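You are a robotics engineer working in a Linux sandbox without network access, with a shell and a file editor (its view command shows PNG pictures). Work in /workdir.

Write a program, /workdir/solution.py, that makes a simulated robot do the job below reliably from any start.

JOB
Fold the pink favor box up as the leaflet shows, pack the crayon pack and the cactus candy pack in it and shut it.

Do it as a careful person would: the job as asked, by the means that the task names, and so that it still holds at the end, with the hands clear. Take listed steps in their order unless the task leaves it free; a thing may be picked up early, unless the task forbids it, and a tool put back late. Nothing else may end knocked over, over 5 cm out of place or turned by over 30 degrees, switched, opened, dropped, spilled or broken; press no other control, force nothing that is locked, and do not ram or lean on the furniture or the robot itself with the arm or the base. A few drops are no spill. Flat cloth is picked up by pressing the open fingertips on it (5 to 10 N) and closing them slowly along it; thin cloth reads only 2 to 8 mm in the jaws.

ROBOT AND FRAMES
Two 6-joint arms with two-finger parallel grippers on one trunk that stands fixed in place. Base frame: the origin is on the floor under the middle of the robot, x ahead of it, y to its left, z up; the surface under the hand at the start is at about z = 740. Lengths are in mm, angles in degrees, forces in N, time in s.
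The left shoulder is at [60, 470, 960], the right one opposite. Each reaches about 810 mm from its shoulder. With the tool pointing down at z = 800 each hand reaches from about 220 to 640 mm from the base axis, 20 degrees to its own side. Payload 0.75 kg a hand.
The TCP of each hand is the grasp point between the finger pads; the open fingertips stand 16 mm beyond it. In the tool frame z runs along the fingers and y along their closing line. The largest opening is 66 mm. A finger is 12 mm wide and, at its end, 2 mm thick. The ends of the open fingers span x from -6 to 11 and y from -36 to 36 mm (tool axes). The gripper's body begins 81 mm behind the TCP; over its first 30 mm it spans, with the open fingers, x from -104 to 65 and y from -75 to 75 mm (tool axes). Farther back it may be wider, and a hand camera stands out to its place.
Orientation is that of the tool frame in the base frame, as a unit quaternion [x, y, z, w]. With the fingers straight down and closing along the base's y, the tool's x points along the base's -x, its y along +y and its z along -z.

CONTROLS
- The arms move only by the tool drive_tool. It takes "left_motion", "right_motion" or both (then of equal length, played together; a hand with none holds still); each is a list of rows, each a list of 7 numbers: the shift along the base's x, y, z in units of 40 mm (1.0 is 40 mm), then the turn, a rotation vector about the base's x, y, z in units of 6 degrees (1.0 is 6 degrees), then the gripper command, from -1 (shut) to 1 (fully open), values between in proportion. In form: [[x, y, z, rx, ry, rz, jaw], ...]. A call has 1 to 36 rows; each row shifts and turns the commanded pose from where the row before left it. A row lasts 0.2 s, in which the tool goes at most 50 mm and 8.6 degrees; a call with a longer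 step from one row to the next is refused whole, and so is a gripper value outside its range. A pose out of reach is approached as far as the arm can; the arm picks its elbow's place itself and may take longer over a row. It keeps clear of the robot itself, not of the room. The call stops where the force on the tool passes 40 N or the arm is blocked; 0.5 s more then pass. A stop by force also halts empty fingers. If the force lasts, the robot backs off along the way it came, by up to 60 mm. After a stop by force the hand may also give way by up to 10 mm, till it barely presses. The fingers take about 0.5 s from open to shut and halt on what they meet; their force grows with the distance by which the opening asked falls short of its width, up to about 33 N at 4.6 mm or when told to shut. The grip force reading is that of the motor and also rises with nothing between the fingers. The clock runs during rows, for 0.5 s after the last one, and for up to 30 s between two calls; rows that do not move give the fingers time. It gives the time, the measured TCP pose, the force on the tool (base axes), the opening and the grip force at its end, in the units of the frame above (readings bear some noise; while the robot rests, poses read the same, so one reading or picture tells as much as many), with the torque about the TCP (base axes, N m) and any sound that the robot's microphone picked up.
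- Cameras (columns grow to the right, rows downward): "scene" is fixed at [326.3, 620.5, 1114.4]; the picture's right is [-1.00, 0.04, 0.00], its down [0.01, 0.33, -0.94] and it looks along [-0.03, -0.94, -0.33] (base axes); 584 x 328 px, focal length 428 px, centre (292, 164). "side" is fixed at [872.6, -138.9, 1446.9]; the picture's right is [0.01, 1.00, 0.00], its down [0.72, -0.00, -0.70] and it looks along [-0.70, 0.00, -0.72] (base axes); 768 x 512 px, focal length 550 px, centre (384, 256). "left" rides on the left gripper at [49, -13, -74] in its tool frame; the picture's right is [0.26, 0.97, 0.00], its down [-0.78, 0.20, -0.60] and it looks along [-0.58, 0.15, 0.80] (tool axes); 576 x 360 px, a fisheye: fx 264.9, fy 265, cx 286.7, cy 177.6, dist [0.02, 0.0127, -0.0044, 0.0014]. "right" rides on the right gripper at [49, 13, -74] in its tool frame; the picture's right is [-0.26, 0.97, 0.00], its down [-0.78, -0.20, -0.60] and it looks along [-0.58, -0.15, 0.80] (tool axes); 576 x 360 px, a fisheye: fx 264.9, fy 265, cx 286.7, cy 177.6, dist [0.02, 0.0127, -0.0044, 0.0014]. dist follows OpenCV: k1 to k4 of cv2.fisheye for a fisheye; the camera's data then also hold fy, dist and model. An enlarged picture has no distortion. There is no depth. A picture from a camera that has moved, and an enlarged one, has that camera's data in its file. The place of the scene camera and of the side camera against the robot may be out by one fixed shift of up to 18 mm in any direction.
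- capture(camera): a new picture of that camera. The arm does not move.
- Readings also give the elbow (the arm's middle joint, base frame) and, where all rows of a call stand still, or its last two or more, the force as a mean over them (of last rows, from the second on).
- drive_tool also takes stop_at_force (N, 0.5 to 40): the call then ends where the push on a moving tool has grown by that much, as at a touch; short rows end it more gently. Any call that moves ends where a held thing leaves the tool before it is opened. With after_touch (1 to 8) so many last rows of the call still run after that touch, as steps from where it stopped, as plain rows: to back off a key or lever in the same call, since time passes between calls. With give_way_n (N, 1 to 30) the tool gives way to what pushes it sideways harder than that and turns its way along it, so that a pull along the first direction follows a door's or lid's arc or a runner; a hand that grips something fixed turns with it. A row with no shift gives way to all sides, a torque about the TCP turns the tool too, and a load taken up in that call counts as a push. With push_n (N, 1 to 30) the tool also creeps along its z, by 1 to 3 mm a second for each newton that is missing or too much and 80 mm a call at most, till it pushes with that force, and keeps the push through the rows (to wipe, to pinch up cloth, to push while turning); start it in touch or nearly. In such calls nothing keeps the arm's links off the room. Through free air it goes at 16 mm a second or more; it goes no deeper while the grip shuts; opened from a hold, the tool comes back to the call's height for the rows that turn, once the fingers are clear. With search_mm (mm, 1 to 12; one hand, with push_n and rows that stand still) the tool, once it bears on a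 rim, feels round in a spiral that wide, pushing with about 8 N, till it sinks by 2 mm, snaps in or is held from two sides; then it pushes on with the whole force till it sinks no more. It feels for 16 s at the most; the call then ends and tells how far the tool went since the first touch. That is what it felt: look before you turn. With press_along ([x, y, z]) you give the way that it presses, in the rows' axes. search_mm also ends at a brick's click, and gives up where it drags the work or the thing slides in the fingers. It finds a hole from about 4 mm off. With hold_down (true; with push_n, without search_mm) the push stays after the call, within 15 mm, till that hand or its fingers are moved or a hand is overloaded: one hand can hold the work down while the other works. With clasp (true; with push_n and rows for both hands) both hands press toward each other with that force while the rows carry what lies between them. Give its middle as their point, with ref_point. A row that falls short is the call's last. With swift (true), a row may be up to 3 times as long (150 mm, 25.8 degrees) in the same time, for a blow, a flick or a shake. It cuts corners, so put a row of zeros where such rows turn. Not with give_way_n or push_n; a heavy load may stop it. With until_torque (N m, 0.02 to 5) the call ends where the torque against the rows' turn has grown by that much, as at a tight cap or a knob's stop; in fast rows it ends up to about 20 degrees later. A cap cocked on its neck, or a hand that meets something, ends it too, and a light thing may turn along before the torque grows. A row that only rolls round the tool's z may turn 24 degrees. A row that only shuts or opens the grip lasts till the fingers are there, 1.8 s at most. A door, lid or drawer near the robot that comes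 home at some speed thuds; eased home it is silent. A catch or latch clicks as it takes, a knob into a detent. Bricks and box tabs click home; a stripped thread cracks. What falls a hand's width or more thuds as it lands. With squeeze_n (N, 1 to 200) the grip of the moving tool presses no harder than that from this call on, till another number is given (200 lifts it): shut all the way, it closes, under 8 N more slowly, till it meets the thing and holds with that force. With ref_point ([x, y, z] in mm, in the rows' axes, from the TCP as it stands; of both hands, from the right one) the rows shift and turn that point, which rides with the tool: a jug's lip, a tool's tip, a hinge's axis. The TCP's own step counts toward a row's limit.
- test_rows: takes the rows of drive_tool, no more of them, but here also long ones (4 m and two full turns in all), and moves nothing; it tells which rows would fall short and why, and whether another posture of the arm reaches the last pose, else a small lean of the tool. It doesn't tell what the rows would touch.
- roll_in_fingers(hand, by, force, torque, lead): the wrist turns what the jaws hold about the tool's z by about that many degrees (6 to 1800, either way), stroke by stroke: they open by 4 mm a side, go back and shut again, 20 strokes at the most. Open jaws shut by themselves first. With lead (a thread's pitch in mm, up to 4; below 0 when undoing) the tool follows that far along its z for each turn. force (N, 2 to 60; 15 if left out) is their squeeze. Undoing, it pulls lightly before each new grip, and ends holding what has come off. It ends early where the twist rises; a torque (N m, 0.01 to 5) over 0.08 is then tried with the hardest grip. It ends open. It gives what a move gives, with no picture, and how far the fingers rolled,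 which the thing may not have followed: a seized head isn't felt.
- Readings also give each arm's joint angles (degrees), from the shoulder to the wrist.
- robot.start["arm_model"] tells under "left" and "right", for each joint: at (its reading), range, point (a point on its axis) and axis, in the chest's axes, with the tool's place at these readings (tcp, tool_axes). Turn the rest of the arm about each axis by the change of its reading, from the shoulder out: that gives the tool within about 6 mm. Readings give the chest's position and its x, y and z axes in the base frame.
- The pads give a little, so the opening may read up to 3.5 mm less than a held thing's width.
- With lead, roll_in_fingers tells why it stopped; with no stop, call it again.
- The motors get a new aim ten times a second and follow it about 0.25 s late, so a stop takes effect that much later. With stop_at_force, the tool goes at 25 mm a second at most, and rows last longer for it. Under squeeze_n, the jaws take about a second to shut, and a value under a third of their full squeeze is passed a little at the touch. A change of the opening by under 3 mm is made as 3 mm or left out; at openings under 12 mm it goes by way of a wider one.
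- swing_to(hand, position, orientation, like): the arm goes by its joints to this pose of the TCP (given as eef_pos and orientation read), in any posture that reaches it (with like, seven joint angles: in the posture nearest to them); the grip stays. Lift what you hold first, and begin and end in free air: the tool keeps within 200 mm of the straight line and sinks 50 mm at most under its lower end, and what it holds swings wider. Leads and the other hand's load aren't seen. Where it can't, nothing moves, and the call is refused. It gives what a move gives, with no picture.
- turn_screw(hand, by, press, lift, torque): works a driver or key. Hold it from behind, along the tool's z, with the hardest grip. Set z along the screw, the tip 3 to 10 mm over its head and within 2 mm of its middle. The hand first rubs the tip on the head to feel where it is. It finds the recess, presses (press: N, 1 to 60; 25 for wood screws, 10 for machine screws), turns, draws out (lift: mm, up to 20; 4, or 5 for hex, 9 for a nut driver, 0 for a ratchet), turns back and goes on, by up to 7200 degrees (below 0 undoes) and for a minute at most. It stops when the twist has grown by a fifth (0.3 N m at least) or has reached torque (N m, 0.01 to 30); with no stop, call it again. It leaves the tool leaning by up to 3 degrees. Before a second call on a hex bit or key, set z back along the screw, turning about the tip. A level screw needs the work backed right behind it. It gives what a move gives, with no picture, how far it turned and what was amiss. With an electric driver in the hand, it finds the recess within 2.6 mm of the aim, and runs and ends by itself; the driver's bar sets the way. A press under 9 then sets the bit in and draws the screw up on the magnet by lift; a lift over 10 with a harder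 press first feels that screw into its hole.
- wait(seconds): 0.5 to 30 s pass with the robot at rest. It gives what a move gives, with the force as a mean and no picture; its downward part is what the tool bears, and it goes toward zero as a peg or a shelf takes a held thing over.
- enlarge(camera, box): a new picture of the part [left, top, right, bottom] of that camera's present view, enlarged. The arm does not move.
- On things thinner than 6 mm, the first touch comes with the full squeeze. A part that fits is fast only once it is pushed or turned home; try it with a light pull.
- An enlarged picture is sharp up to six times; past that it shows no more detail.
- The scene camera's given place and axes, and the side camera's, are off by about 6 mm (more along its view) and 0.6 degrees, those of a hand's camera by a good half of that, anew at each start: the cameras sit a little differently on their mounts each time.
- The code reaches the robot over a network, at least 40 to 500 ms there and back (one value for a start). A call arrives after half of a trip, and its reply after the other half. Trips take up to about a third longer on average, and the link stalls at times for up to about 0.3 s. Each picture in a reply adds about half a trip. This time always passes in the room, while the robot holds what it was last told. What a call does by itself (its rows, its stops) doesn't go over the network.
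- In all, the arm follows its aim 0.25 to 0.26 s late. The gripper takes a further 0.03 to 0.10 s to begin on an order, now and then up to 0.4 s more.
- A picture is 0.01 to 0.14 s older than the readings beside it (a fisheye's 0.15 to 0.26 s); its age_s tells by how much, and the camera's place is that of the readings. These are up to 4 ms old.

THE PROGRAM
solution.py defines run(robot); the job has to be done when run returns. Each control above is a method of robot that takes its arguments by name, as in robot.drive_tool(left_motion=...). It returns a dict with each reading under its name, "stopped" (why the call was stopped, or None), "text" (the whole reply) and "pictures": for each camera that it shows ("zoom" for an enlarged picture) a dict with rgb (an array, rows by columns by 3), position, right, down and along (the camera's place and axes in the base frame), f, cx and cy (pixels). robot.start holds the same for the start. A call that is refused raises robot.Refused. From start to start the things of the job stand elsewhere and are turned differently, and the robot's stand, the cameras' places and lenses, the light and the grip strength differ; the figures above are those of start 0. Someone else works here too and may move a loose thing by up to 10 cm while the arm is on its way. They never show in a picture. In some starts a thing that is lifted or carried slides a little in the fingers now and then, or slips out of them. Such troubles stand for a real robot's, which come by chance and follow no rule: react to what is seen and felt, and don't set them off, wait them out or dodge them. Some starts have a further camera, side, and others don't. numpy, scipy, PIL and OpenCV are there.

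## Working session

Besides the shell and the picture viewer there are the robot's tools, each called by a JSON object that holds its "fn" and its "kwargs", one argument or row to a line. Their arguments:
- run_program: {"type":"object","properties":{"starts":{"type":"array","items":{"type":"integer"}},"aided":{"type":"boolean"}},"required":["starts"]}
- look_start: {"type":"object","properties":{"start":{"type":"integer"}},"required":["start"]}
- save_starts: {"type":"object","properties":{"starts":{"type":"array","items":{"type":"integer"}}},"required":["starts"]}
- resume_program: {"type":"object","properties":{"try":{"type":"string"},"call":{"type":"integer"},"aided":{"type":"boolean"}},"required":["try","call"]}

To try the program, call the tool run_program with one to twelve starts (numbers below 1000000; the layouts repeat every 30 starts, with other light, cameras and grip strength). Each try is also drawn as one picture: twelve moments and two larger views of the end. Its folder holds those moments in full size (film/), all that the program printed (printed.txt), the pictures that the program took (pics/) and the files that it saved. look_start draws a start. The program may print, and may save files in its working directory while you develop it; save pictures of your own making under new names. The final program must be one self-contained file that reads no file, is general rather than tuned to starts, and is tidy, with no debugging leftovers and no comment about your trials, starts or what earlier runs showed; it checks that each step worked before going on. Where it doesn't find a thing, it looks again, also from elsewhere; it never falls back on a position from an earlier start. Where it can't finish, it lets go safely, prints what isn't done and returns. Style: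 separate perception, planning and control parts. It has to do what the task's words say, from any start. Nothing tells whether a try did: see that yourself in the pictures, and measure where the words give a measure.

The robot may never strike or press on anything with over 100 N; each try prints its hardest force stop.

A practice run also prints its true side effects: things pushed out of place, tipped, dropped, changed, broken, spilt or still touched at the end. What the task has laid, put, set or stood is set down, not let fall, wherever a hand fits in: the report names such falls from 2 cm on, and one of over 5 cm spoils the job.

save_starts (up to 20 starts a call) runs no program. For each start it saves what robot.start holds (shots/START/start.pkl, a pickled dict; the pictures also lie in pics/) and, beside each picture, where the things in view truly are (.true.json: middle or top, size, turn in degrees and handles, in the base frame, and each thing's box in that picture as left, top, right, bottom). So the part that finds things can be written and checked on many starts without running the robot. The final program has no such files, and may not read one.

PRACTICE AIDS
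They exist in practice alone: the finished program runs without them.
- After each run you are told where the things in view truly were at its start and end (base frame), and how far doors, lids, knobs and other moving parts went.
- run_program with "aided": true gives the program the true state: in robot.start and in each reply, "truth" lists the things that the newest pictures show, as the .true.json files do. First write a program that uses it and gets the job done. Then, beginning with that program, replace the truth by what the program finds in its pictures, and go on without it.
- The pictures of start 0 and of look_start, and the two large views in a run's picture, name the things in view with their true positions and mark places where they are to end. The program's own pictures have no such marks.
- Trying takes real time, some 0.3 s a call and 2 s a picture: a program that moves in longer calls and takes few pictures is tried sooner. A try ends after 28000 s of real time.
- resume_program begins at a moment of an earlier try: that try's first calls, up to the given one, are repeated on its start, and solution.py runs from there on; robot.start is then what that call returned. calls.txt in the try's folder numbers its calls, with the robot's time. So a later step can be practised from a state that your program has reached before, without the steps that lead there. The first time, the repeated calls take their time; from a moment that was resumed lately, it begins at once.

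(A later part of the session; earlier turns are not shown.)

{"fn": "run_program", "kwargs": {
  "starts": [3610,3611,3612,3613,3614,3616,3617,3618,3619,3620,3621,3622]
}}

```text
start 3610: the program ran to its end; ended at 667 s after 389 calls; force stops 0; side effects: none; picture: runs/107_start3610/film.png
truly, at the start (base frame, mm): pink favor box middle [332.0, -176.0, 741.0], turned -100.0 degrees; crayon pack middle [406.0, 276.0, 749.0], turned -173.0 degrees; pink favor box inside top [336.0, -177.0, 743.0], turned -100.0 degrees; cactus candy pack middle [527.0, -366.0, 750.0], turned 71.0 degrees; pink favor box right lid wing middle [480.0, -302.0, 741.0], turned to 0.0 degrees (shut 90.0, open 0.0); pink favor box right back ear middle [394.0, -299.0, 741.0], turned to 0.0 degrees (shut 90.0, open 0.0); pink favor box left front ear middle [270.0, -54.0, 741.0], turned to -0.0 degrees (shut 90.0, open 0.0); pink favor box left inner wall middle [364.0, -2.0, 741.0], turned to 0.0 degrees (shut 90.0, open 0.0); pink favor box left wall top middle [358.0, -32.0, 741.0], turned to 0.0 degrees (shut 90.0, open 0.0); pink favor box lid middle [496.0, -206.0, 741.0], turned to -0.0 degrees (shut 90.0, open 0.0); pink favor box left outer wall middle [353.0, -62.0, 741.0], turned to -0.0 degrees (shut 90.0, open 0.0); pink favor box right wall top middle [306.0, -321.0, 741.0], turned to 0.0 degrees (shut 90.0, open 0.0); pink favor box right inner wall middle [300.0, -351.0, 741.0], turned to 0.0 degrees (shut 90.0, open 0.0); pink favor box right outer wall middle [311.0, -291.0, 741.0], turned to -0.0 degrees (shut 90.0, open 0.0); pink favor box tuck flap middle [573.0, -220.0, 741.0], turned to -0.0 degrees (shut 90.0, open 0.0); pink favor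 box back wall middle [415.0, -192.0, 741.0], turned to -0.0 degrees (shut 90.0, open 0.0)
truly, at the end (base frame, mm): pink favor box middle [378.0, -5.0, 741.0], turned -82.0 degrees; crayon pack middle [375.0, 29.0, 752.0], turned -172.0 degrees; pink favor box inside top [382.0, -4.0, 743.0], turned -82.0 degrees; cactus candy pack middle [383.0, -35.0, 753.0], turned -173.0 degrees; pink favor box left wall top middle [367.0, 80.0, 796.0], turned to 92.3 degrees (shut 90.0, open 0.0); pink favor box right wall top middle [390.0, -89.0, 796.0], turned to 92.6 degrees (shut 90.0, open 0.0); pink favor box left outer wall middle [367.0, 83.0, 769.0], turned to 89.5 degrees (shut 90.0, open 0.0); pink favor box right front ear middle [358.0, -93.0, 768.0], turned to 89.5 degrees (shut 90.0, open 0.0); pink favor box right outer wall middle [390.0, -92.0, 769.0], turned to 89.5 degrees (shut 90.0, open 0.0); pink favor box left back ear middle [398.0, 84.0, 767.0], turned to 89.5 degrees (shut 90.0, open 0.0); pink favor box left inner wall middle [368.0, 76.0, 769.0], turned to 87.0 degrees (shut 90.0, open 0.0); pink favor box right inner wall middle [389.0, -85.0, 769.0], turned to 86.6 degrees (shut 90.0, open 0.0); pink favor box left lid wing middle [369.0, 67.0, 775.0], turned to 103.3 degrees (shut 90.0, open 0.0); pink favor box left front ear middle [335.0, 75.0, 768.0], turned to 89.5 degrees (shut 90.0, open 0.0); pink favor box right lid wing middle [388.0, -76.0, 775.0], turned to 103.3 degrees (shut 90.0, open 0.0); pink favor box right back ear middle [420.0, -85.0, 767.0], turned to 89.5 degrees (shut 90.0, open 0.0)
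truly, parts that move: pink favor box right lid wing turns from 90 (shut) to 0 (open) degrees: 0 at the start, 0 to 172 on the way, 103.3 at the end; pink favor box right back ear turns from 90 (shut) to 0 (open) degrees: 0 at the start, 0 to 172 on the way, 89.5 at the end; pink favor box left front ear turns from 90 (shut) to 0 (open) degrees: -0 at the start, -25.1 to 172 on the way, 89.5 at the end; pink favor box left inner wall turns from 90 (shut) to 0 (open) degrees: 0 at the start, 0 to 102.3 on the way, 87 at the end; pink favor box left wall top turns from 90 (shut) to 0 (open) degrees: 0 at the start, 0 to 98.6 on the way, 92.3 at the end; pink favor box lid turns from 90 (shut) to 0 (open) degrees: -0 at the start, -2.1 to 91.2 on the way, 91.2 at the end; pink favor box left outer wall turns from 90 (shut) to 0 (open) degrees: -0 at the start, -0 to 90.5 on the way, 89.5 at the end; pink favor box right wall top turns from 90 (shut) to 0 (open) degrees: 0 at the start, 0 to 98.7 on the way, 92.6 at the end

start 3611: the program ran to its end; ended at 608 s after 387 calls; force stops 0; side effects: none; picture: runs/107_start3611/film.png
truly, at the start (base frame, mm): pink favor box middle [290.0, -46.0, 741.0], turned -67.0 degrees; crayon pack middle [391.0, 306.0, 749.0], turned -129.0 degrees; pink favor box inside top [293.0, -45.0, 743.0], turned -67.0 degrees; cactus candy pack middle [458.0, -387.0, 750.0], turned 70.0 degrees; pink favor box right inner wall middle [360.0, -209.0, 741.0], turned to 0.0 degrees (shut 90.0, open 0.0); pink favor box right wall top middle [348.0, -181.0, 741.0], turned to 0.0 degrees (shut 90.0, open 0.0); pink favor box right outer wall middle [335.0, -153.0, 741.0], turned to -0.0 degrees (shut 90.0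, open 0.0); pink favor box right back ear middle [409.0, -114.0, 741.0], turned to 0.0 degrees (shut 90.0, open 0.0); pink favor box right front ear middle [257.0, -180.0, 741.0], turned to -0.0 degrees (shut 90.0, open 0.0); pink favor box left outer wall middle [244.0, 60.0, 741.0], turned to -0.0 degrees (shut 90.0, open 0.0); pink favor box left back ear middle [322.0, 87.0, 741.0], turned to 0.0 degrees (shut 90.0, open 0.0); pink favor box right lid wing middle [482.0, -69.0, 741.0], turned to 0.0 degrees (shut 90.0, open 0.0); pink favor box left wall top middle [232.0, 89.0, 741.0], turned to 0.0 degrees (shut 90.0, open 0.0); pink favor box left inner wall middle [220.0, 117.0, 741.0], turned to 0.0 degrees (shut 90.0, open 0.0); pink favor box back wall middle [367.0, -13.0, 741.0], turned to -0.0 degrees (shut 90.0, open 0.0); pink favor box left front ear middle [170.0, 22.0, 741.0], turned to -0.0 degrees (shut 90.0, open 0.0)
truly, at the end (base frame, mm): pink favor box middle [380.0, 2.0, 741.0], turned -88.0 degrees; crayon pack middle [381.0, 34.0, 752.0], turned -178.0 degrees; pink favor box inside top [384.0, 2.0, 743.0], turned -88.0 degrees; cactus candy pack middle [379.0, -27.0, 753.0], turned -178.0 degrees; pink favor box right wall top middle [383.0, -83.0, 796.0], turned to 93.6 degrees (shut 90.0, open 0.0); pink favor box left wall top middle [377.0, 87.0, 796.0], turned to 92.4 degrees (shut 90.0, open 0.0); pink favor box right outer wall middle [383.0, -86.0, 769.0], turned to 89.5 degrees (shut 90.0, open 0.0); pink favor box left outer wall middle [377.0, 91.0, 769.0], turned to 89.5 degrees (shut 90.0, open 0.0); pink favor box right front ear middle [351.0, -84.0, 768.0], turned to 89.5 degrees (shut 90.0, open 0.0); pink favor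 box right inner wall middle [382.0, -79.0, 769.0], turned to 85.6 degrees (shut 90.0, open 0.0); pink favor box left front ear middle [345.0, 86.0, 768.0], turned to 89.5 degrees (shut 90.0, open 0.0); pink favor box left inner wall middle [377.0, 84.0, 769.0], turned to 86.9 degrees (shut 90.0, open 0.0); pink favor box right lid wing middle [382.0, -70.0, 775.0], turned to 103.3 degrees (shut 90.0, open 0.0); pink favor box left lid wing middle [378.0, 75.0, 775.0], turned to 103.3 degrees (shut 90.0, open 0.0); pink favor box left back ear middle [408.0, 88.0, 767.0], turned to 89.5 degrees (shut 90.0, open 0.0); pink favor box right back ear middle [414.0, -82.0, 767.0], turned to 89.5 degrees (shut 90.0, open 0.0)
truly, parts that move: pink favor box right inner wall turns from 90 (shut) to 0 (open) degrees: 0 at the start, 0 to 111.4 on the way, 85.6 at the end; pink favor box right wall top turns from 90 (shut) to 0 (open) degrees: 0 at the start, 0 to 98.6 on the way, 93.6 at the end; pink favor box right outer wall turns from 90 (shut) to 0 (open) degrees: -0 at the start, -0 to 90.7 on the way, 89.5 at the end; pink favor box right back ear turns from 90 (shut) to 0 (open) degrees: 0 at the start, 0 to 172 on the way, 89.5 at the end; pink favor box right front ear turns from 90 (shut) to 0 (open) degrees: -0 at the start, -27.8 to 172 on the way, 89.5 at the end; pink favor box left outer wall turns from 90 (shut) to 0 (open) degrees: -0 at the start, -0 to 90.5 on the way, 89.5 at the end; pink favor box left back ear turns from 90 (shut) to 0 (open) degrees: 0 at the start, 0 to 172 on the way, 89.5 at the end; pink favor box right lid wing turns from 90 (shut) to 0 (open) degrees: 0 at the start, 0 to 172 on the way, 103.3 at the end

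start 3612: the program ran to its end; ended at 748 s after 399 calls; force stops 0; side effects: none; picture: runs/107_start3612/film.png
truly, at the start (base frame, mm): pink favor box middle [289.0, -124.0, 741.0], turned -95.0 degrees; crayon pack middle [339.0, 176.0, 749.0], turned 153.0 degrees; pink favor box inside top [293.0, -125.0, 743.0], turned -95.0 degrees; cactus candy pack middle [393.0, -337.0, 750.0], turned -49.0 degrees; pink favor box left inner wall middle [303.0, 52.0, 741.0], turned to 0.0 degrees (shut 90.0, open 0.0); pink favor box left wall top middle [300.0, 22.0, 741.0], turned to 0.0 degrees (shut 90.0, open 0.0); pink favor box right back ear middle [362.0, -240.0, 741.0], turned to 0.0 degrees (shut 90.0, open 0.0); pink favor box left back ear middle [380.0, -22.0, 741.0], turned to 0.0 degrees (shut 90.0, open 0.0); pink favor box left outer wall middle [298.0, -9.0, 741.0], turned to -0.0 degrees (shut 90.0, open 0.0); pink favor box right lid wing middle [448.0, -235.0, 741.0], turned to 0.0 degrees (shut 90.0, open 0.0); pink favor box right inner wall middle [275.0, -301.0, 741.0], turned to 0.0 degrees (shut 90.0, open 0.0); pink favor box right wall top middle [277.0, -271.0, 741.0], turned to 0.0 degrees (shut 90.0, open 0.0); pink favor box right outer wall middle [279.0, -240.0, 741.0], turned to -0.0 degrees (shut 90.0, open 0.0); pink favor box left lid wing middle [464.0, -41.0, 741.0], turned to 0.0 degrees (shut 90.0, open 0.0); pink favor box left front ear middle [215.0, -8.0, 741.0], turned to -0.0 degrees (shut 90.0, open 0.0); pink favor box back wall middle [373.0, -131.0, 741.0], turned to -0.0 degrees (shut 90.0, open 0.0)
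truly, at the end (base frame, mm): pink favor box middle [391.0, 1.0, 741.0], turned -83.0 degrees; crayon pack middle [387.0, 36.0, 752.0], turned -173.0 degrees; pink favor box inside top [394.0, 1.0, 743.0], turned -83.0 degrees; cactus candy pack middle [392.0, -31.0, 753.0], turned 7.0 degrees; pink favor box right wall top middle [401.0, -84.0, 796.0], turned to 93.5 degrees (shut 90.0, open 0.0); pink favor box left wall top middle [380.0, 85.0, 796.0], turned to 92.3 degrees (shut 90.0, open 0.0); pink favor box right front ear middle [369.0, -88.0, 768.0], turned to 89.5 degrees (shut 90.0, open 0.0); pink favor box right outer wall middle [402.0, -87.0, 769.0], turned to 89.5 degrees (shut 90.0, open 0.0); pink favor box left outer wall middle [380.0, 88.0, 769.0], turned to 89.5 degrees (shut 90.0, open 0.0); pink favor box left back ear middle [411.0, 89.0, 767.0], turned to 89.5 degrees (shut 90.0, open 0.0); pink favor box right inner wall middle [401.0, -80.0, 769.0], turned to 85.7 degrees (shut 90.0, open 0.0); pink favor box left inner wall middle [380.0, 81.0, 769.0], turned to 87.0 degrees (shut 90.0, open 0.0); pink favor box right lid wing middle [400.0, -71.0, 775.0], turned to 103.3 degrees (shut 90.0, open 0.0); pink favor box left lid wing middle [382.0, 72.0, 775.0], turned to 103.3 degrees (shut 90.0, open 0.0); pink favor box left front ear middle [348.0, 81.0, 768.0], turned to 89.5 degrees (shut 90.0, open 0.0); pink favor box right back ear middle [432.0, -80.0, 767.0], turned to 89.5 degrees (shut 90.0, open 0.0)
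truly, parts that move: pink favor box left inner wall turns from 90 (shut) to 0 (open) degrees: 0 at the start, 0 to 109.3 on the way, 87 at the end; pink favor box left wall top turns from 90 (shut) to 0 (open) degrees: 0 at the start, 0 to 98.1 on the way, 92.3 at the end; pink favor box right back ear turns from 90 (shut) to 0 (open) degrees: 0 at the start, 0 to 172 on the way, 89.5 at the end; pink favor box left back ear turns from 90 (shut) to 0 (open) degrees: 0 at the start, 0 to 172 on the way, 89.5 at the end; pink favor box left outer wall turns from 90 (shut) to 0 (open) degrees: -0 at the start, -0 to 90.5 on the way, 89.5 at the end; pink favor box right lid wing turns from 90 (shut) to 0 (open) degrees: 0 at the start, -0.2 to 172 on the way, 103.3 at the end; pink favor box right inner wall turns from 90 (shut) to 0 (open) degrees: 0 at the start, 0 to 104.2 on the way, 85.7 at the end; pink favor box right wall top turns from 90 (shut) to 0 (open) degrees: 0 at the start, 0 to 98.4 on the way, 93.5 at the end

start 3613: the program ran to its end; ended at 825 s after 386 calls; force stops 0; side effects: none; picture: runs/107_start3613/film.png
truly, at the start (base frame, mm): pink favor box middle [367.0, -9.0, 741.0], turned -90.0 degrees; crayon pack middle [596.0, 360.0, 749.0], turned -68.0 degrees; pink favor box inside top [371.0, -9.0, 743.0], turned -90.0 degrees; cactus candy pack middle [293.0, -302.0, 750.0], turned -113.0 degrees; pink favor box right front ear middle [285.0, -119.0, 741.0], turned to -0.0 degrees (shut 90.0, open 0.0); pink favor box front wall middle [284.0, -9.0, 741.0], turned to 0.0 degrees (shut 90.0, open 0.0); pink favor box right outer wall middle [368.0, -125.0, 741.0], turned to -0.0 degrees (shut 90.0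, open 0.0); pink favor box right wall top middle [368.0, -156.0, 741.0], turned to 0.0 degrees (shut 90.0, open 0.0); pink favor box right inner wall middle [368.0, -186.0, 741.0], turned to 0.0 degrees (shut 90.0, open 0.0); pink favor box right back ear middle [451.0, -118.0, 741.0], turned to 0.0 degrees (shut 90.0, open 0.0); pink favor box left front ear middle [284.0, 101.0, 741.0], turned to -0.0 degrees (shut 90.0, open 0.0); pink favor box back wall middle [452.0, -8.0, 741.0], turned to -0.0 degrees (shut 90.0, open 0.0); pink favor box left outer wall middle [367.0, 107.0, 741.0], turned to -0.0 degrees (shut 90.0, open 0.0); pink favor box left wall top middle [367.0, 138.0, 741.0], turned to 0.0 degrees (shut 90.0, open 0.0); pink favor box right lid wing middle [535.0, -105.0, 741.0], turned to 0.0 degrees (shut 90.0, open 0.0); pink favor box left back ear middle [449.0, 102.0, 741.0], turned to 0.0 degrees (shut 90.0, open 0.0)
truly, at the end (base frame, mm): pink favor box middle [370.0, -12.0, 741.0], turned -93.0 degrees; crayon pack middle [374.0, 19.0, 752.0], turned 175.0 degrees; pink favor box inside top [374.0, -12.0, 743.0], turned -93.0 degrees; cactus candy pack middle [374.0, -42.0, 753.0], turned 177.0 degrees; pink favor box left wall top middle [374.0, 73.0, 796.0], turned to 92.6 degrees (shut 90.0, open 0.0); pink favor box right wall top middle [365.0, -97.0, 796.0], turned to 93.5 degrees (shut 90.0, open 0.0); pink favor box left outer wall middle [374.0, 76.0, 769.0], turned to 89.5 degrees (shut 90.0, open 0.0); pink favor box right outer wall middle [365.0, -101.0, 769.0], turned to 89.5 degrees (shut 90.0, open 0.0); pink favor box left front ear middle [342.0, 75.0, 768.0], turned to 89.5 degrees (shut 90.0, open 0.0); pink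 favor box left inner wall middle [374.0, 69.0, 769.0], turned to 86.6 degrees (shut 90.0, open 0.0); pink favor box right inner wall middle [365.0, -93.0, 769.0], turned to 85.7 degrees (shut 90.0, open 0.0); pink favor box right front ear middle [333.0, -95.0, 768.0], turned to 89.5 degrees (shut 90.0, open 0.0); pink favor box left lid wing middle [373.0, 60.0, 775.0], turned to 103.3 degrees (shut 90.0, open 0.0); pink favor box right back ear middle [396.0, -99.0, 767.0], turned to 89.5 degrees (shut 90.0, open 0.0); pink favor box right lid wing middle [366.0, -84.0, 775.0], turned to 103.3 degrees (shut 90.0, open 0.0); pink favor box left back ear middle [405.0, 71.0, 767.0], turned to 89.5 degrees (shut 90.0, open 0.0)
truly, parts that move: pink favor box right front ear turns from 90 (shut) to 0 (open) degrees: -0 at the start, -46 to 172 on the way, 89.5 at the end; pink favor box front wall turns from 90 (shut) to 0 (open) degrees: 0 at the start, 0 to 151.5 on the way, 89.3 at the end; pink favor box right outer wall turns from 90 (shut) to 0 (open) degrees: -0 at the start, -0 to 90.9 on the way, 89.5 at the end; pink favor box right wall top turns from 90 (shut) to 0 (open) degrees: 0 at the start, 0 to 98.6 on the way, 93.5 at the end; pink favor box right inner wall turns from 90 (shut) to 0 (open) degrees: 0 at the start, 0 to 111.5 on the way, 85.7 at the end; pink favor box right back ear turns from 90 (shut) to 0 (open) degrees: 0 at the start, 0 to 172 on the way, 89.5 at the end; pink favor box left front ear turns from 90 (shut) to 0 (open) degrees: -0 at the start, -46 to 172 on the way, 89.5 at the end; pink favor box back wall turns from 90 (shut) to 0 (open) degrees: -0 at the start, -0 to 91.4 on the way, 91.2 at the end

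start 3614: the program ran to its end; ended at 655 s after 418 calls; force stops 0; side effects: none; picture: runs/107_start3614/film.png
truly, at the start (base frame, mm): pink favor box middle [350.0, -52.0, 741.0], turned -129.0 degrees; crayon pack middle [540.0, 237.0, 749.0], turned 146.0 degrees; pink favor box inside top [353.0, -55.0, 743.0], turned -129.0 degrees; cactus candy pack middle [335.0, -287.0, 750.0], turned 41.0 degrees; pink favor box right back ear middle [346.0, -189.0, 741.0], turned to 0.0 degrees (shut 90.0, open 0.0); pink favor box right lid wing middle [420.0, -233.0, 741.0], turned to 0.0 degrees (shut 90.0, open 0.0); pink favor box front wall middle [285.0, 0.0, 741.0], turned to 0.0 degrees (shut 90.0, open 0.0); pink favor box right wall top middle [258.0, -167.0, 741.0], turned to 0.0 degrees (shut 90.0, open 0.0); pink favor box right outer wall middle [277.0, -142.0, 741.0], turned to -0.0 degrees (shut 90.0, open 0.0); pink favor box right inner wall middle [239.0, -190.0, 741.0], turned to 0.0 degrees (shut 90.0, open 0.0); pink favor box left front ear middle [355.0, 85.0, 741.0], turned to -0.0 degrees (shut 90.0, open 0.0); pink favor box back wall middle [416.0, -105.0, 741.0], turned to -0.0 degrees (shut 90.0, open 0.0); pink favor box lid middle [480.0, -157.0, 741.0], turned to -0.0 degrees (shut 90.0, open 0.0); pink favor box left outer wall middle [423.0, 38.0, 741.0], turned to -0.0 degrees (shut 90.0, open 0.0); pink favor box right front ear middle [217.0, -86.0, 741.0], turned to -0.0 degrees (shut 90.0, open 0.0); pink favor box left wall top middle [442.0, 62.0, 741.0], turned to 0.0 degrees (shut 90.0, open 0.0)
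truly, at the end (base frame, mm): pink favor box middle [379.0, 1.0, 741.0], turned -83.0 degrees; crayon pack middle [381.0, 33.0, 752.0], turned -173.0 degrees; pink favor box inside top [383.0, 2.0, 743.0], turned -83.0 degrees; cactus candy pack middle [384.0, -29.0, 753.0], turned 6.0 degrees; pink favor box left wall top middle [368.0, 86.0, 796.0], turned to 92.1 degrees (shut 90.0, open 0.0); pink favor box right wall top middle [390.0, -83.0, 796.0], turned to 93.4 degrees (shut 90.0, open 0.0); pink favor box left outer wall middle [368.0, 89.0, 769.0], turned to 89.5 degrees (shut 90.0, open 0.0); pink favor box right front ear middle [358.0, -88.0, 768.0], turned to 89.5 degrees (shut 90.0, open 0.0); pink favor box right outer wall middle [390.0, -87.0, 769.0], turned to 89.5 degrees (shut 90.0, open 0.0); pink favor box left back ear middle [399.0, 89.0, 767.0], turned to 89.5 degrees (shut 90.0, open 0.0); pink favor box left inner wall middle [368.0, 82.0, 769.0], turned to 87.1 degrees (shut 90.0, open 0.0); pink favor box right inner wall middle [389.0, -80.0, 769.0], turned to 85.9 degrees (shut 90.0, open 0.0); pink favor box left lid wing middle [370.0, 73.0, 775.0], turned to 103.3 degrees (shut 90.0, open 0.0); pink favor box left front ear middle [336.0, 81.0, 768.0], turned to 89.5 degrees (shut 90.0, open 0.0); pink favor box right lid wing middle [388.0, -71.0, 775.0], turned to 103.3 degrees (shut 90.0, open 0.0); pink favor box lid middle [379.0, 1.0, 794.0], turned to 91.2 degrees (shut 90.0, open 0.0)
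truly, parts that move: pink favor box right back ear turns from 90 (shut) to 0 (open) degrees: 0 at the start, 0 to 172 on the way, 89.5 at the end; pink favor box right lid wing turns from 90 (shut) to 0 (open) degrees: 0 at the start, 0 to 172 on the way, 103.3 at the end; pink favor box front wall turns from 90 (shut) to 0 (open) degrees: 0 at the start, 0 to 151.5 on the way, 89.2 at the end; pink favor box right wall top turns from 90 (shut) to 0 (open) degrees: 0 at the start, 0 to 98.5 on the way, 93.4 at the end; pink favor box right outer wall turns from 90 (shut) to 0 (open) degrees: -0 at the start, -0.1 to 90.9 on the way, 89.5 at the end; pink favor box right inner wall turns from 90 (shut) to 0 (open) degrees: 0 at the start, 0 to 109.2 on the way, 85.9 at the end; pink favor box left front ear turns from 90 (shut) to 0 (open) degrees: -0 at the start, -46.6 to 172 on the way, 89.5 at the end; pink favor box back wall turns from 90 (shut) to 0 (open) degrees: -0 at the start, -0 to 94.2 on the way, 91.3 at the end

start 3616: the program ran to its end; ended at 768 s after 410 calls; force stops 0; side effects: none; picture: runs/107_start3616/film.png
truly, at the start (base frame, mm): pink favor box middle [329.0, 38.0, 741.0], turned -72.0 degrees; crayon pack middle [374.0, 352.0, 749.0], turned 144.0 degrees; pink favor box inside top [333.0, 39.0, 743.0], turned -72.0 degrees; cactus candy pack middle [377.0, -245.0, 750.0], turned 93.0 degrees; pink favor box right wall top middle [376.0, -102.0, 741.0], turned to 0.0 degrees (shut 90.0, open 0.0); pink favor box right front ear middle [286.0, -92.0, 741.0], turned to -0.0 degrees (shut 90.0, open 0.0); pink favor box right outer wall middle [366.0, -72.0, 741.0], turned to -0.0 degrees (shut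 90.0, open 0.0); pink favor box right inner wall middle [385.0, -130.0, 741.0], turned to 0.0 degrees (shut 90.0, open 0.0); pink favor box right back ear middle [443.0, -40.0, 741.0], turned to 0.0 degrees (shut 90.0, open 0.0); pink favor box front wall middle [250.0, 11.0, 741.0], turned to 0.0 degrees (shut 90.0, open 0.0); pink favor box back wall middle [409.0, 64.0, 741.0], turned to -0.0 degrees (shut 90.0, open 0.0); pink favor box left front ear middle [216.0, 116.0, 741.0], turned to -0.0 degrees (shut 90.0, open 0.0); pink favor box left outer wall middle [293.0, 148.0, 741.0], turned to -0.0 degrees (shut 90.0, open 0.0); pink favor box right lid wing middle [519.0, -1.0, 741.0], turned to 0.0 degrees (shut 90.0, open 0.0); pink favor box left wall top middle [283.0, 177.0, 741.0], turned to 0.0 degrees (shut 90.0, open 0.0); pink favor box left inner wall middle [273.0, 206.0, 741.0], turned to 0.0 degrees (shut 90.0, open 0.0)
truly, at the end (base frame, mm): pink favor box middle [371.0, 1.0, 741.0], turned -90.0 degrees; crayon pack middle [376.0, 34.0, 752.0], turned 180.0 degrees; pink favor box inside top [375.0, 1.0, 743.0], turned -90.0 degrees; cactus candy pack middle [373.0, -31.0, 753.0], turned 179.0 degrees; pink favor box left wall top middle [371.0, 87.0, 796.0], turned to 92.2 degrees (shut 90.0, open 0.0); pink favor box right wall top middle [371.0, -84.0, 796.0], turned to 92.9 degrees (shut 90.0, open 0.0); pink favor box left outer wall middle [370.0, 90.0, 769.0], turned to 89.5 degrees (shut 90.0, open 0.0); pink favor box right outer wall middle [371.0, -87.0, 769.0], turned to 89.5 degrees (shut 90.0, open 0.0); pink favor box left front ear middle [339.0, 86.0, 768.0], turned to 89.5 degrees (shut 90.0, open 0.0); pink favor box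 left inner wall middle [371.0, 83.0, 769.0], turned to 87.1 degrees (shut 90.0, open 0.0); pink favor box right front ear middle [339.0, -84.0, 768.0], turned to 89.5 degrees (shut 90.0, open 0.0); pink favor box right inner wall middle [371.0, -80.0, 769.0], turned to 86.3 degrees (shut 90.0, open 0.0); pink favor box left back ear middle [402.0, 87.0, 767.0], turned to 89.5 degrees (shut 90.0, open 0.0); pink favor box left lid wing middle [371.0, 74.0, 775.0], turned to 103.3 degrees (shut 90.0, open 0.0); pink favor box right lid wing middle [372.0, -71.0, 775.0], turned to 103.3 degrees (shut 90.0, open 0.0); pink favor box right back ear middle [403.0, -84.0, 767.0], turned to 89.5 degrees (shut 90.0, open 0.0)
truly, parts that move: pink favor box right wall top turns from 90 (shut) to 0 (open) degrees: 0 at the start, 0 to 98.6 on the way, 92.9 at the end; pink favor box right front ear turns from 90 (shut) to 0 (open) degrees: -0 at the start, -25.6 to 172 on the way, 89.5 at the end; pink favor box right outer wall turns from 90 (shut) to 0 (open) degrees: -0 at the start, -0 to 90.8 on the way, 89.5 at the end; pink favor box right inner wall turns from 90 (shut) to 0 (open) degrees: 0 at the start, 0 to 110.8 on the way, 86.3 at the end; pink favor box right back ear turns from 90 (shut) to 0 (open) degrees: 0 at the start, 0 to 172 on the way, 89.5 at the end; pink favor box front wall turns from 90 (shut) to 0 (open) degrees: 0 at the start, 0 to 145.5 on the way, 89.3 at the end; pink favor box back wall turns from 90 (shut) to 0 (open) degrees: -0 at the start, -0 to 95.4 on the way, 91.4 at the end; pink favor box left front ear turns from 90 (shut) to 0 (open) degrees: -0 at the start, -25.6 to 172 on the way, 89.5 at the end

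start 3617: the program ran to its end; ended at 687 s after 414 calls; force stops 0; side effects: none; picture: runs/107_start3617/film.png
truly, at the start (base frame, mm): pink favor box middle [339.0, -16.0, 741.0], turned -123.0 degrees; crayon pack middle [413.0, 227.0, 749.0], turned 138.0 degrees; pink favor box inside top [343.0, -18.0, 743.0], turned -123.0 degrees; cactus candy pack middle [371.0, -355.0, 750.0], turned -174.0 degrees; pink favor box left wall top middle [419.0, 108.0, 741.0], turned to 0.0 degrees (shut 90.0, open 0.0); pink favor box left inner wall middle [435.0, 133.0, 741.0], turned to 0.0 degrees (shut 90.0, open 0.0); pink favor box left outer wall middle [402.0, 82.0, 741.0], turned to -0.0 degrees (shut 90.0, open 0.0); pink favor box left front ear middle [329.0, 121.0, 741.0], turned to -0.0 degrees (shut 90.0, open 0.0); pink favor box left back ear middle [468.0, 32.0, 741.0], turned to 0.0 degrees (shut 90.0, open 0.0); pink favor box front wall middle [269.0, 30.0, 741.0], turned to 0.0 degrees (shut 90.0, open 0.0); pink favor box back wall middle [410.0, -61.0, 741.0], turned to -0.0 degrees (shut 90.0, open 0.0); pink favor box right back ear middle [349.0, -153.0, 741.0], turned to 0.0 degrees (shut 90.0, open 0.0); pink favor box right wall top middle [259.0, -139.0, 741.0], turned to 0.0 degrees (shut 90.0, open 0.0); pink favor box right outer wall middle [276.0, -113.0, 741.0], turned to -0.0 degrees (shut 90.0, open 0.0); pink favor box left lid wing middle [533.0, -25.0, 741.0], turned to 0.0 degrees (shut 90.0, open 0.0); pink favor box right inner wall middle [243.0, -164.0, 741.0], turned to 0.0 degrees (shut 90.0, open 0.0)
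truly, at the end (base frame, mm): pink favor box middle [380.0, -1.0, 741.0], turned -89.0 degrees; crayon pack middle [383.0, 31.0, 752.0], turned -179.0 degrees; pink favor box inside top [384.0, -1.0, 743.0], turned -89.0 degrees; cactus candy pack middle [384.0, -32.0, 753.0], turned -179.0 degrees; pink favor box left wall top middle [378.0, 84.0, 796.0], turned to 92.0 degrees (shut 90.0, open 0.0); pink favor box right wall top middle [381.0, -86.0, 796.0], turned to 93.6 degrees (shut 90.0, open 0.0); pink favor box left outer wall middle [378.0, 88.0, 769.0], turned to 89.5 degrees (shut 90.0, open 0.0); pink favor box right outer wall middle [381.0, -89.0, 769.0], turned to 89.5 degrees (shut 90.0, open 0.0); pink favor box right front ear middle [349.0, -86.0, 768.0], turned to 89.5 degrees (shut 90.0, open 0.0); pink favor box left inner wall middle [378.0, 81.0, 769.0], turned to 87.3 degrees (shut 90.0, open 0.0); pink favor box left front ear middle [346.0, 84.0, 768.0], turned to 89.5 degrees (shut 90.0, open 0.0); pink favor box right inner wall middle [381.0, -82.0, 769.0], turned to 85.6 degrees (shut 90.0, open 0.0); pink favor box left back ear middle [409.0, 85.0, 767.0], turned to 89.5 degrees (shut 90.0, open 0.0); pink favor box left lid wing middle [378.0, 72.0, 775.0], turned to 103.3 degrees (shut 90.0, open 0.0); pink favor box right lid wing middle [381.0, -73.0, 775.0], turned to 103.3 degrees (shut 90.0, open 0.0); pink favor box right back ear middle [413.0, -85.0, 767.0], turned to 89.5 degrees (shut 90.0, open 0.0)
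truly, parts that move: pink favor box left wall top turns from 90 (shut) to 0 (open) degrees: 0 at the start, 0 to 98.4 on the way, 92 at the end; pink favor box left inner wall turns from 90 (shut) to 0 (open) degrees: 0 at the start, 0 to 110.5 on the way, 87.3 at the end; pink favor box left outer wall turns from 90 (shut) to 0 (open) degrees: -0 at the start, -0 to 90.5 on the way, 89.5 at the end; pink favor box left front ear turns from 90 (shut) to 0 (open) degrees: -0 at the start, -21.8 to 172 on the way, 89.5 at the end; pink favor box left back ear turns from 90 (shut) to 0 (open) degrees: 0 at the start, 0 to 172 on the way, 89.5 at the end; pink favor box front wall turns from 90 (shut) to 0 (open) degrees: 0 at the start, 0 to 144.1 on the way, 89.1 at the end; pink favor box back wall turns from 90 (shut) to 0 (open) degrees: -0 at the start, -0 to 97.8 on the way, 91.4 at the end; pink favor box right back ear turns from 90 (shut) to 0 (open) degrees: 0 at the start, 0 to 172 on the way, 89.5 at the end

start 3618: the program ran to its end; ended at 821 s after 397 calls; force stops 0; side effects: none; picture: runs/107_start3618/film.png
truly, at the start (base frame, mm): pink favor box middle [353.0, -13.0, 741.0], turned -83.0 degrees; crayon pack middle [387.0, 340.0, 749.0], turned -47.0 degrees; pink favor box inside top [357.0, -13.0, 743.0], turned -83.0 degrees; cactus candy pack middle [365.0, -291.0, 750.0], turned -142.0 degrees; pink favor box left inner wall middle [330.0, 163.0, 741.0], turned to 0.0 degrees (shut 90.0, open 0.0); pink favor box left wall top middle [334.0, 132.0, 741.0], turned to 0.0 degrees (shut 90.0, open 0.0); pink favor box left outer wall middle [338.0, 102.0, 741.0], turned to -0.0 degrees (shut 90.0, open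 0.0); pink favor box left back ear middle [421.0, 106.0, 741.0], turned to 0.0 degrees (shut 90.0, open 0.0); pink favor box right outer wall middle [369.0, -128.0, 741.0], turned to -0.0 degrees (shut 90.0, open 0.0); pink favor box right front ear middle [286.0, -133.0, 741.0], turned to -0.0 degrees (shut 90.0, open 0.0); pink favor box right wall top middle [373.0, -159.0, 741.0], turned to 0.0 degrees (shut 90.0, open 0.0); pink favor box left front ear middle [257.0, 85.0, 741.0], turned to -0.0 degrees (shut 90.0, open 0.0); pink favor box right inner wall middle [377.0, -189.0, 741.0], turned to 0.0 degrees (shut 90.0, open 0.0); pink favor box left lid wing middle [507.0, 105.0, 741.0], turned to 0.0 degrees (shut 90.0, open 0.0); pink favor box right back ear middle [450.0, -111.0, 741.0], turned to 0.0 degrees (shut 90.0, open 0.0); pink favor box front wall middle [270.0, -24.0, 741.0], turned to 0.0 degrees (shut 90.0, open 0.0)
truly, at the end (base frame, mm): pink favor box middle [376.0, -5.0, 741.0], turned -90.0 degrees; crayon pack middle [379.0, 25.0, 752.0], turned -1.0 degrees; pink favor box inside top [380.0, -6.0, 743.0], turned -90.0 degrees; cactus candy pack middle [377.0, -37.0, 753.0], turned 179.0 degrees; pink favor box left wall top middle [377.0, 80.0, 796.0], turned to 92.5 degrees (shut 90.0, open 0.0); pink favor box right wall top middle [375.0, -91.0, 796.0], turned to 93.5 degrees (shut 90.0, open 0.0); pink favor box left outer wall middle [377.0, 83.0, 769.0], turned to 89.5 degrees (shut 90.0, open 0.0); pink favor box right outer wall middle [375.0, -94.0, 769.0], turned to 89.5 degrees (shut 90.0, open 0.0); pink favor box left front ear middle [344.0, 80.0, 768.0], turned to 89.5 degrees (shut 90.0, open 0.0); pink favor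 box left inner wall middle [376.0, 76.0, 769.0], turned to 86.8 degrees (shut 90.0, open 0.0); pink favor box right front ear middle [343.0, -90.0, 768.0], turned to 89.5 degrees (shut 90.0, open 0.0); pink favor box right inner wall middle [375.0, -87.0, 769.0], turned to 85.7 degrees (shut 90.0, open 0.0); pink favor box left lid wing middle [377.0, 67.0, 775.0], turned to 103.3 degrees (shut 90.0, open 0.0); pink favor box left back ear middle [408.0, 79.0, 767.0], turned to 89.5 degrees (shut 90.0, open 0.0); pink favor box right lid wing middle [375.0, -78.0, 775.0], turned to 103.3 degrees (shut 90.0, open 0.0); pink favor box right back ear middle [406.0, -91.0, 767.0], turned to 89.5 degrees (shut 90.0, open 0.0)
truly, parts that move: pink favor box left inner wall turns from 90 (shut) to 0 (open) degrees: 0 at the start, 0 to 110.6 on the way, 86.8 at the end; pink favor box left wall top turns from 90 (shut) to 0 (open) degrees: 0 at the start, 0 to 98.2 on the way, 92.5 at the end; pink favor box left outer wall turns from 90 (shut) to 0 (open) degrees: -0 at the start, -0 to 90.5 on the way, 89.5 at the end; pink favor box left back ear turns from 90 (shut) to 0 (open) degrees: 0 at the start, 0 to 172 on the way, 89.5 at the end; pink favor box right outer wall turns from 90 (shut) to 0 (open) degrees: -0 at the start, -0.1 to 90.9 on the way, 89.5 at the end; pink favor box right front ear turns from 90 (shut) to 0 (open) degrees: -0 at the start, -44.2 to 172 on the way, 89.5 at the end; pink favor box right wall top turns from 90 (shut) to 0 (open) degrees: 0 at the start, 0 to 98.7 on the way, 93.5 at the end; pink favor box left front ear turns from 90 (shut) to 0 (open) degrees: -0 at the start, -44.2 to 172 on the way, 89.5 at the end

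start 3619: the program ran to its end; ended at 725 s after 412 calls; force stops 0; side effects: none; picture: runs/107_start3619/film.png
truly, at the start (base frame, mm): pink favor box middle [346.0, -62.0, 741.0], turned -110.0 degrees; crayon pack middle [344.0, 274.0, 749.0], turned 87.0 degrees; pink favor box inside top [349.0, -63.0, 743.0], turned -110.0 degrees; cactus candy pack middle [588.0, -273.0, 750.0], turned 172.0 degrees; pink favor box right back ear middle [385.0, -194.0, 741.0], turned to 0.0 degrees (shut 90.0, open 0.0); pink favor box left front ear middle [307.0, 70.0, 741.0], turned to -0.0 degrees (shut 90.0, open 0.0); pink favor box right lid wing middle [469.0, -211.0, 741.0], turned to 0.0 degrees (shut 90.0, open 0.0); pink favor box left wall top middle [397.0, 76.0, 741.0], turned to 0.0 degrees (shut 90.0, open 0.0); pink favor box left inner wall middle [408.0, 104.0, 741.0], turned to 0.0 degrees (shut 90.0, open 0.0); pink favor box right inner wall middle [284.0, -228.0, 741.0], turned to 0.0 degrees (shut 90.0, open 0.0); pink favor box right wall top middle [294.0, -199.0, 741.0], turned to 0.0 degrees (shut 90.0, open 0.0); pink favor box left outer wall middle [386.0, 47.0, 741.0], turned to -0.0 degrees (shut 90.0, open 0.0); pink favor box right outer wall middle [305.0, -170.0, 741.0], turned to -0.0 degrees (shut 90.0, open 0.0); pink favor box back wall middle [425.0, -91.0, 741.0], turned to -0.0 degrees (shut 90.0, open 0.0); pink favor box left back ear middle [462.0, 12.0, 741.0], turned to 0.0 degrees (shut 90.0, open 0.0); pink favor box front wall middle [267.0, -32.0, 741.0], turned to 0.0 degrees (shut 90.0, open 0.0)
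truly, at the end (base frame, mm): pink favor box middle [391.0, -2.0, 741.0], turned -88.0 degrees; crayon pack middle [386.0, 32.0, 752.0], turned 2.0 degrees; pink favor box inside top [395.0, -2.0, 743.0], turned -88.0 degrees; cactus candy pack middle [394.0, -31.0, 753.0], turned -178.0 degrees; pink favor box right wall top middle [394.0, -87.0, 796.0], turned to 93.6 degrees (shut 90.0, open 0.0); pink favor box left wall top middle [389.0, 83.0, 796.0], turned to 92.5 degrees (shut 90.0, open 0.0); pink favor box right outer wall middle [394.0, -90.0, 769.0], turned to 89.5 degrees (shut 90.0, open 0.0); pink favor box left outer wall middle [389.0, 87.0, 769.0], turned to 89.5 degrees (shut 90.0, open 0.0); pink favor box right front ear middle [362.0, -88.0, 768.0], turned to 89.5 degrees (shut 90.0, open 0.0); pink favor box right inner wall middle [394.0, -83.0, 769.0], turned to 85.7 degrees (shut 90.0, open 0.0); pink favor box left front ear middle [357.0, 82.0, 768.0], turned to 89.5 degrees (shut 90.0, open 0.0); pink favor box left inner wall middle [389.0, 80.0, 769.0], turned to 86.8 degrees (shut 90.0, open 0.0); pink favor box right lid wing middle [394.0, -74.0, 775.0], turned to 103.3 degrees (shut 90.0, open 0.0); pink favor box left back ear middle [420.0, 84.0, 767.0], turned to 89.5 degrees (shut 90.0, open 0.0); pink favor box left lid wing middle [389.0, 71.0, 775.0], turned to 103.3 degrees (shut 90.0, open 0.0); pink favor box right back ear middle [425.0, -86.0, 767.0], turned to 89.5 degrees (shut 90.0, open 0.0)
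truly, parts that move: pink favor box right back ear turns from 90 (shut) to 0 (open) degrees: 0 at the start, 0 to 172 on the way, 89.5 at the end; pink favor box left front ear turns from 90 (shut) to 0 (open) degrees: -0 at the start, -26.8 to 172 on the way, 89.5 at the end; pink favor box right lid wing turns from 90 (shut) to 0 (open) degrees: 0 at the start, 0 to 172 on the way, 103.3 at the end; pink favor box left wall top turns from 90 (shut) to 0 (open) degrees: 0 at the start, 0 to 98 on the way, 92.5 at the end; pink favor box left inner wall turns from 90 (shut) to 0 (open) degrees: 0 at the start, 0 to 110.5 on the way, 86.8 at the end; pink favor box right inner wall turns from 90 (shut) to 0 (open) degrees: 0 at the start, 0 to 106.5 on the way, 85.7 at the end; pink favor box right wall top turns from 90 (shut) to 0 (open) degrees: 0 at the start, 0 to 98.7 on the way, 93.6 at the end; pink favor box left outer wall turns from 90 (shut) to 0 (open) degrees: -0 at the start, -0 to 90.5 on the way, 89.5 at the end

start 3620: the program ran to its end; ended at 624 s after 379 calls; force stops 0; side effects: none; picture: runs/107_start3620/film.png
truly, at the start (base frame, mm): pink favor box middle [249.0, -76.0, 741.0], turned -79.0 degrees; crayon pack middle [492.0, 111.0, 749.0], turned 97.0 degrees; pink favor box inside top [253.0, -75.0, 743.0], turned -79.0 degrees; cactus candy pack middle [447.0, -375.0, 750.0], turned -16.0 degrees; pink favor box left back ear middle [308.0, 48.0, 741.0], turned to 0.0 degrees (shut 90.0, open 0.0); pink favor box left outer wall middle [226.0, 38.0, 741.0], turned to -0.0 degrees (shut 90.0, open 0.0); pink favor box left wall top middle [220.0, 68.0, 741.0], turned to 0.0 degrees (shut 90.0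, open 0.0); pink favor box left inner wall middle [214.0, 98.0, 741.0], turned to 0.0 degrees (shut 90.0, open 0.0); pink favor box right inner wall middle [284.0, -250.0, 741.0], turned to 0.0 degrees (shut 90.0, open 0.0); pink favor box left lid wing middle [394.0, 52.0, 741.0], turned to 0.0 degrees (shut 90.0, open 0.0); pink favor box right back ear middle [351.0, -167.0, 741.0], turned to 0.0 degrees (shut 90.0, open 0.0); pink favor box back wall middle [331.0, -59.0, 741.0], turned to -0.0 degrees (shut 90.0, open 0.0); pink favor box right wall top middle [278.0, -220.0, 741.0], turned to 0.0 degrees (shut 90.0, open 0.0); pink favor box right lid wing middle [432.0, -138.0, 741.0], turned to 0.0 degrees (shut 90.0, open 0.0); pink favor box left front ear middle [146.0, 15.0, 741.0], turned to -0.0 degrees (shut 90.0, open 0.0); pink favor box lid middle [412.0, -43.0, 741.0], turned to -0.0 degrees (shut 90.0, open 0.0)
truly, at the end (base frame, mm): pink favor box middle [378.0, -2.0, 741.0], turned -90.0 degrees; crayon pack middle [382.0, 30.0, 752.0], turned 179.0 degrees; pink favor box inside top [382.0, -2.0, 743.0], turned -90.0 degrees; cactus candy pack middle [383.0, -34.0, 753.0], turned 0.0 degrees; pink favor box left wall top middle [378.0, 83.0, 796.0], turned to 92.4 degrees (shut 90.0, open 0.0); pink favor box right wall top middle [378.0, -88.0, 796.0], turned to 92.9 degrees (shut 90.0, open 0.0); pink favor box left outer wall middle [378.0, 86.0, 769.0], turned to 89.5 degrees (shut 90.0, open 0.0); pink favor box right outer wall middle [378.0, -91.0, 769.0], turned to 89.5 degrees (shut 90.0, open 0.0); pink favor box left front ear middle [346.0, 83.0, 768.0], turned to 89.5 degrees (shut 90.0, open 0.0); pink favor box left inner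 wall middle [378.0, 79.0, 769.0], turned to 86.8 degrees (shut 90.0, open 0.0); pink favor box right front ear middle [346.0, -88.0, 768.0], turned to 89.5 degrees (shut 90.0, open 0.0); pink favor box right inner wall middle [378.0, -84.0, 769.0], turned to 86.3 degrees (shut 90.0, open 0.0); pink favor box left lid wing middle [378.0, 70.0, 775.0], turned to 103.3 degrees (shut 90.0, open 0.0); pink favor box left back ear middle [409.0, 83.0, 767.0], turned to 89.5 degrees (shut 90.0, open 0.0); pink favor box right lid wing middle [379.0, -75.0, 775.0], turned to 103.3 degrees (shut 90.0, open 0.0); pink favor box right back ear middle [410.0, -88.0, 767.0], turned to 89.5 degrees (shut 90.0, open 0.0)
truly, parts that move: pink favor box left back ear turns from 90 (shut) to 0 (open) degrees: 0 at the start, 0 to 172 on the way, 89.5 at the end; pink favor box left outer wall turns from 90 (shut) to 0 (open) degrees: -0 at the start, -0 to 90.5 on the way, 89.5 at the end; pink favor box left wall top turns from 90 (shut) to 0 (open) degrees: 0 at the start, 0 to 98.1 on the way, 92.4 at the end; pink favor box left inner wall turns from 90 (shut) to 0 (open) degrees: 0 at the start, 0 to 110 on the way, 86.8 at the end; pink favor box right inner wall turns from 90 (shut) to 0 (open) degrees: 0 at the start, 0 to 107.7 on the way, 86.3 at the end; pink favor box left lid wing turns from 90 (shut) to 0 (open) degrees: 0 at the start, 0 to 172 on the way, 103.3 at the end; pink favor box right back ear turns from 90 (shut) to 0 (open) degrees: 0 at the start, 0 to 172 on the way, 89.5 at the end; pink favor box back wall turns from 90 (shut) to 0 (open) degrees: -0 at the start, -0 to 93.6 on the way, 91.2 at the end

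start 3621: the program ran to its end; ended at 717 s after 389 calls; force stops 0; side effects: none; picture: runs/107_start3621/film.png
truly, at the start (base frame, mm): pink favor box middle [290.0, 96.0, 741.0], turned -89.0 degrees; crayon pack middle [328.0, 374.0, 749.0], turned -52.0 degrees; pink favor box inside top [294.0, 97.0, 743.0], turned -89.0 degrees; cactus candy pack middle [318.0, -186.0, 750.0], turned 4.0 degrees; pink favor box right back ear middle [374.0, -12.0, 741.0], turned to 0.0 degrees (shut 90.0, open 0.0); pink favor box right outer wall middle [292.0, -20.0, 741.0], turned to -0.0 degrees (shut 90.0, open 0.0); pink favor box right wall top middle [292.0, -50.0, 741.0], turned to 0.0 degrees (shut 90.0, open 0.0); pink favor box left inner wall middle [286.0, 274.0, 741.0], turned to 0.0 degrees (shut 90.0, open 0.0); pink favor box right inner wall middle [293.0, -81.0, 741.0], turned to 0.0 degrees (shut 90.0, open 0.0); pink favor box right lid wing middle [459.0, 2.0, 741.0], turned to 0.0 degrees (shut 90.0, open 0.0); pink favor box left back ear middle [370.0, 208.0, 741.0], turned to 0.0 degrees (shut 90.0, open 0.0); pink favor box back wall middle [374.0, 98.0, 741.0], turned to -0.0 degrees (shut 90.0, open 0.0); pink favor box left wall top middle [287.0, 243.0, 741.0], turned to 0.0 degrees (shut 90.0, open 0.0); pink favor box left lid wing middle [455.0, 196.0, 741.0], turned to 0.0 degrees (shut 90.0, open 0.0); pink favor box right front ear middle [209.0, -15.0, 741.0], turned to -0.0 degrees (shut 90.0, open 0.0); pink favor box lid middle [456.0, 99.0, 741.0], turned to -0.0 degrees (shut 90.0, open 0.0)
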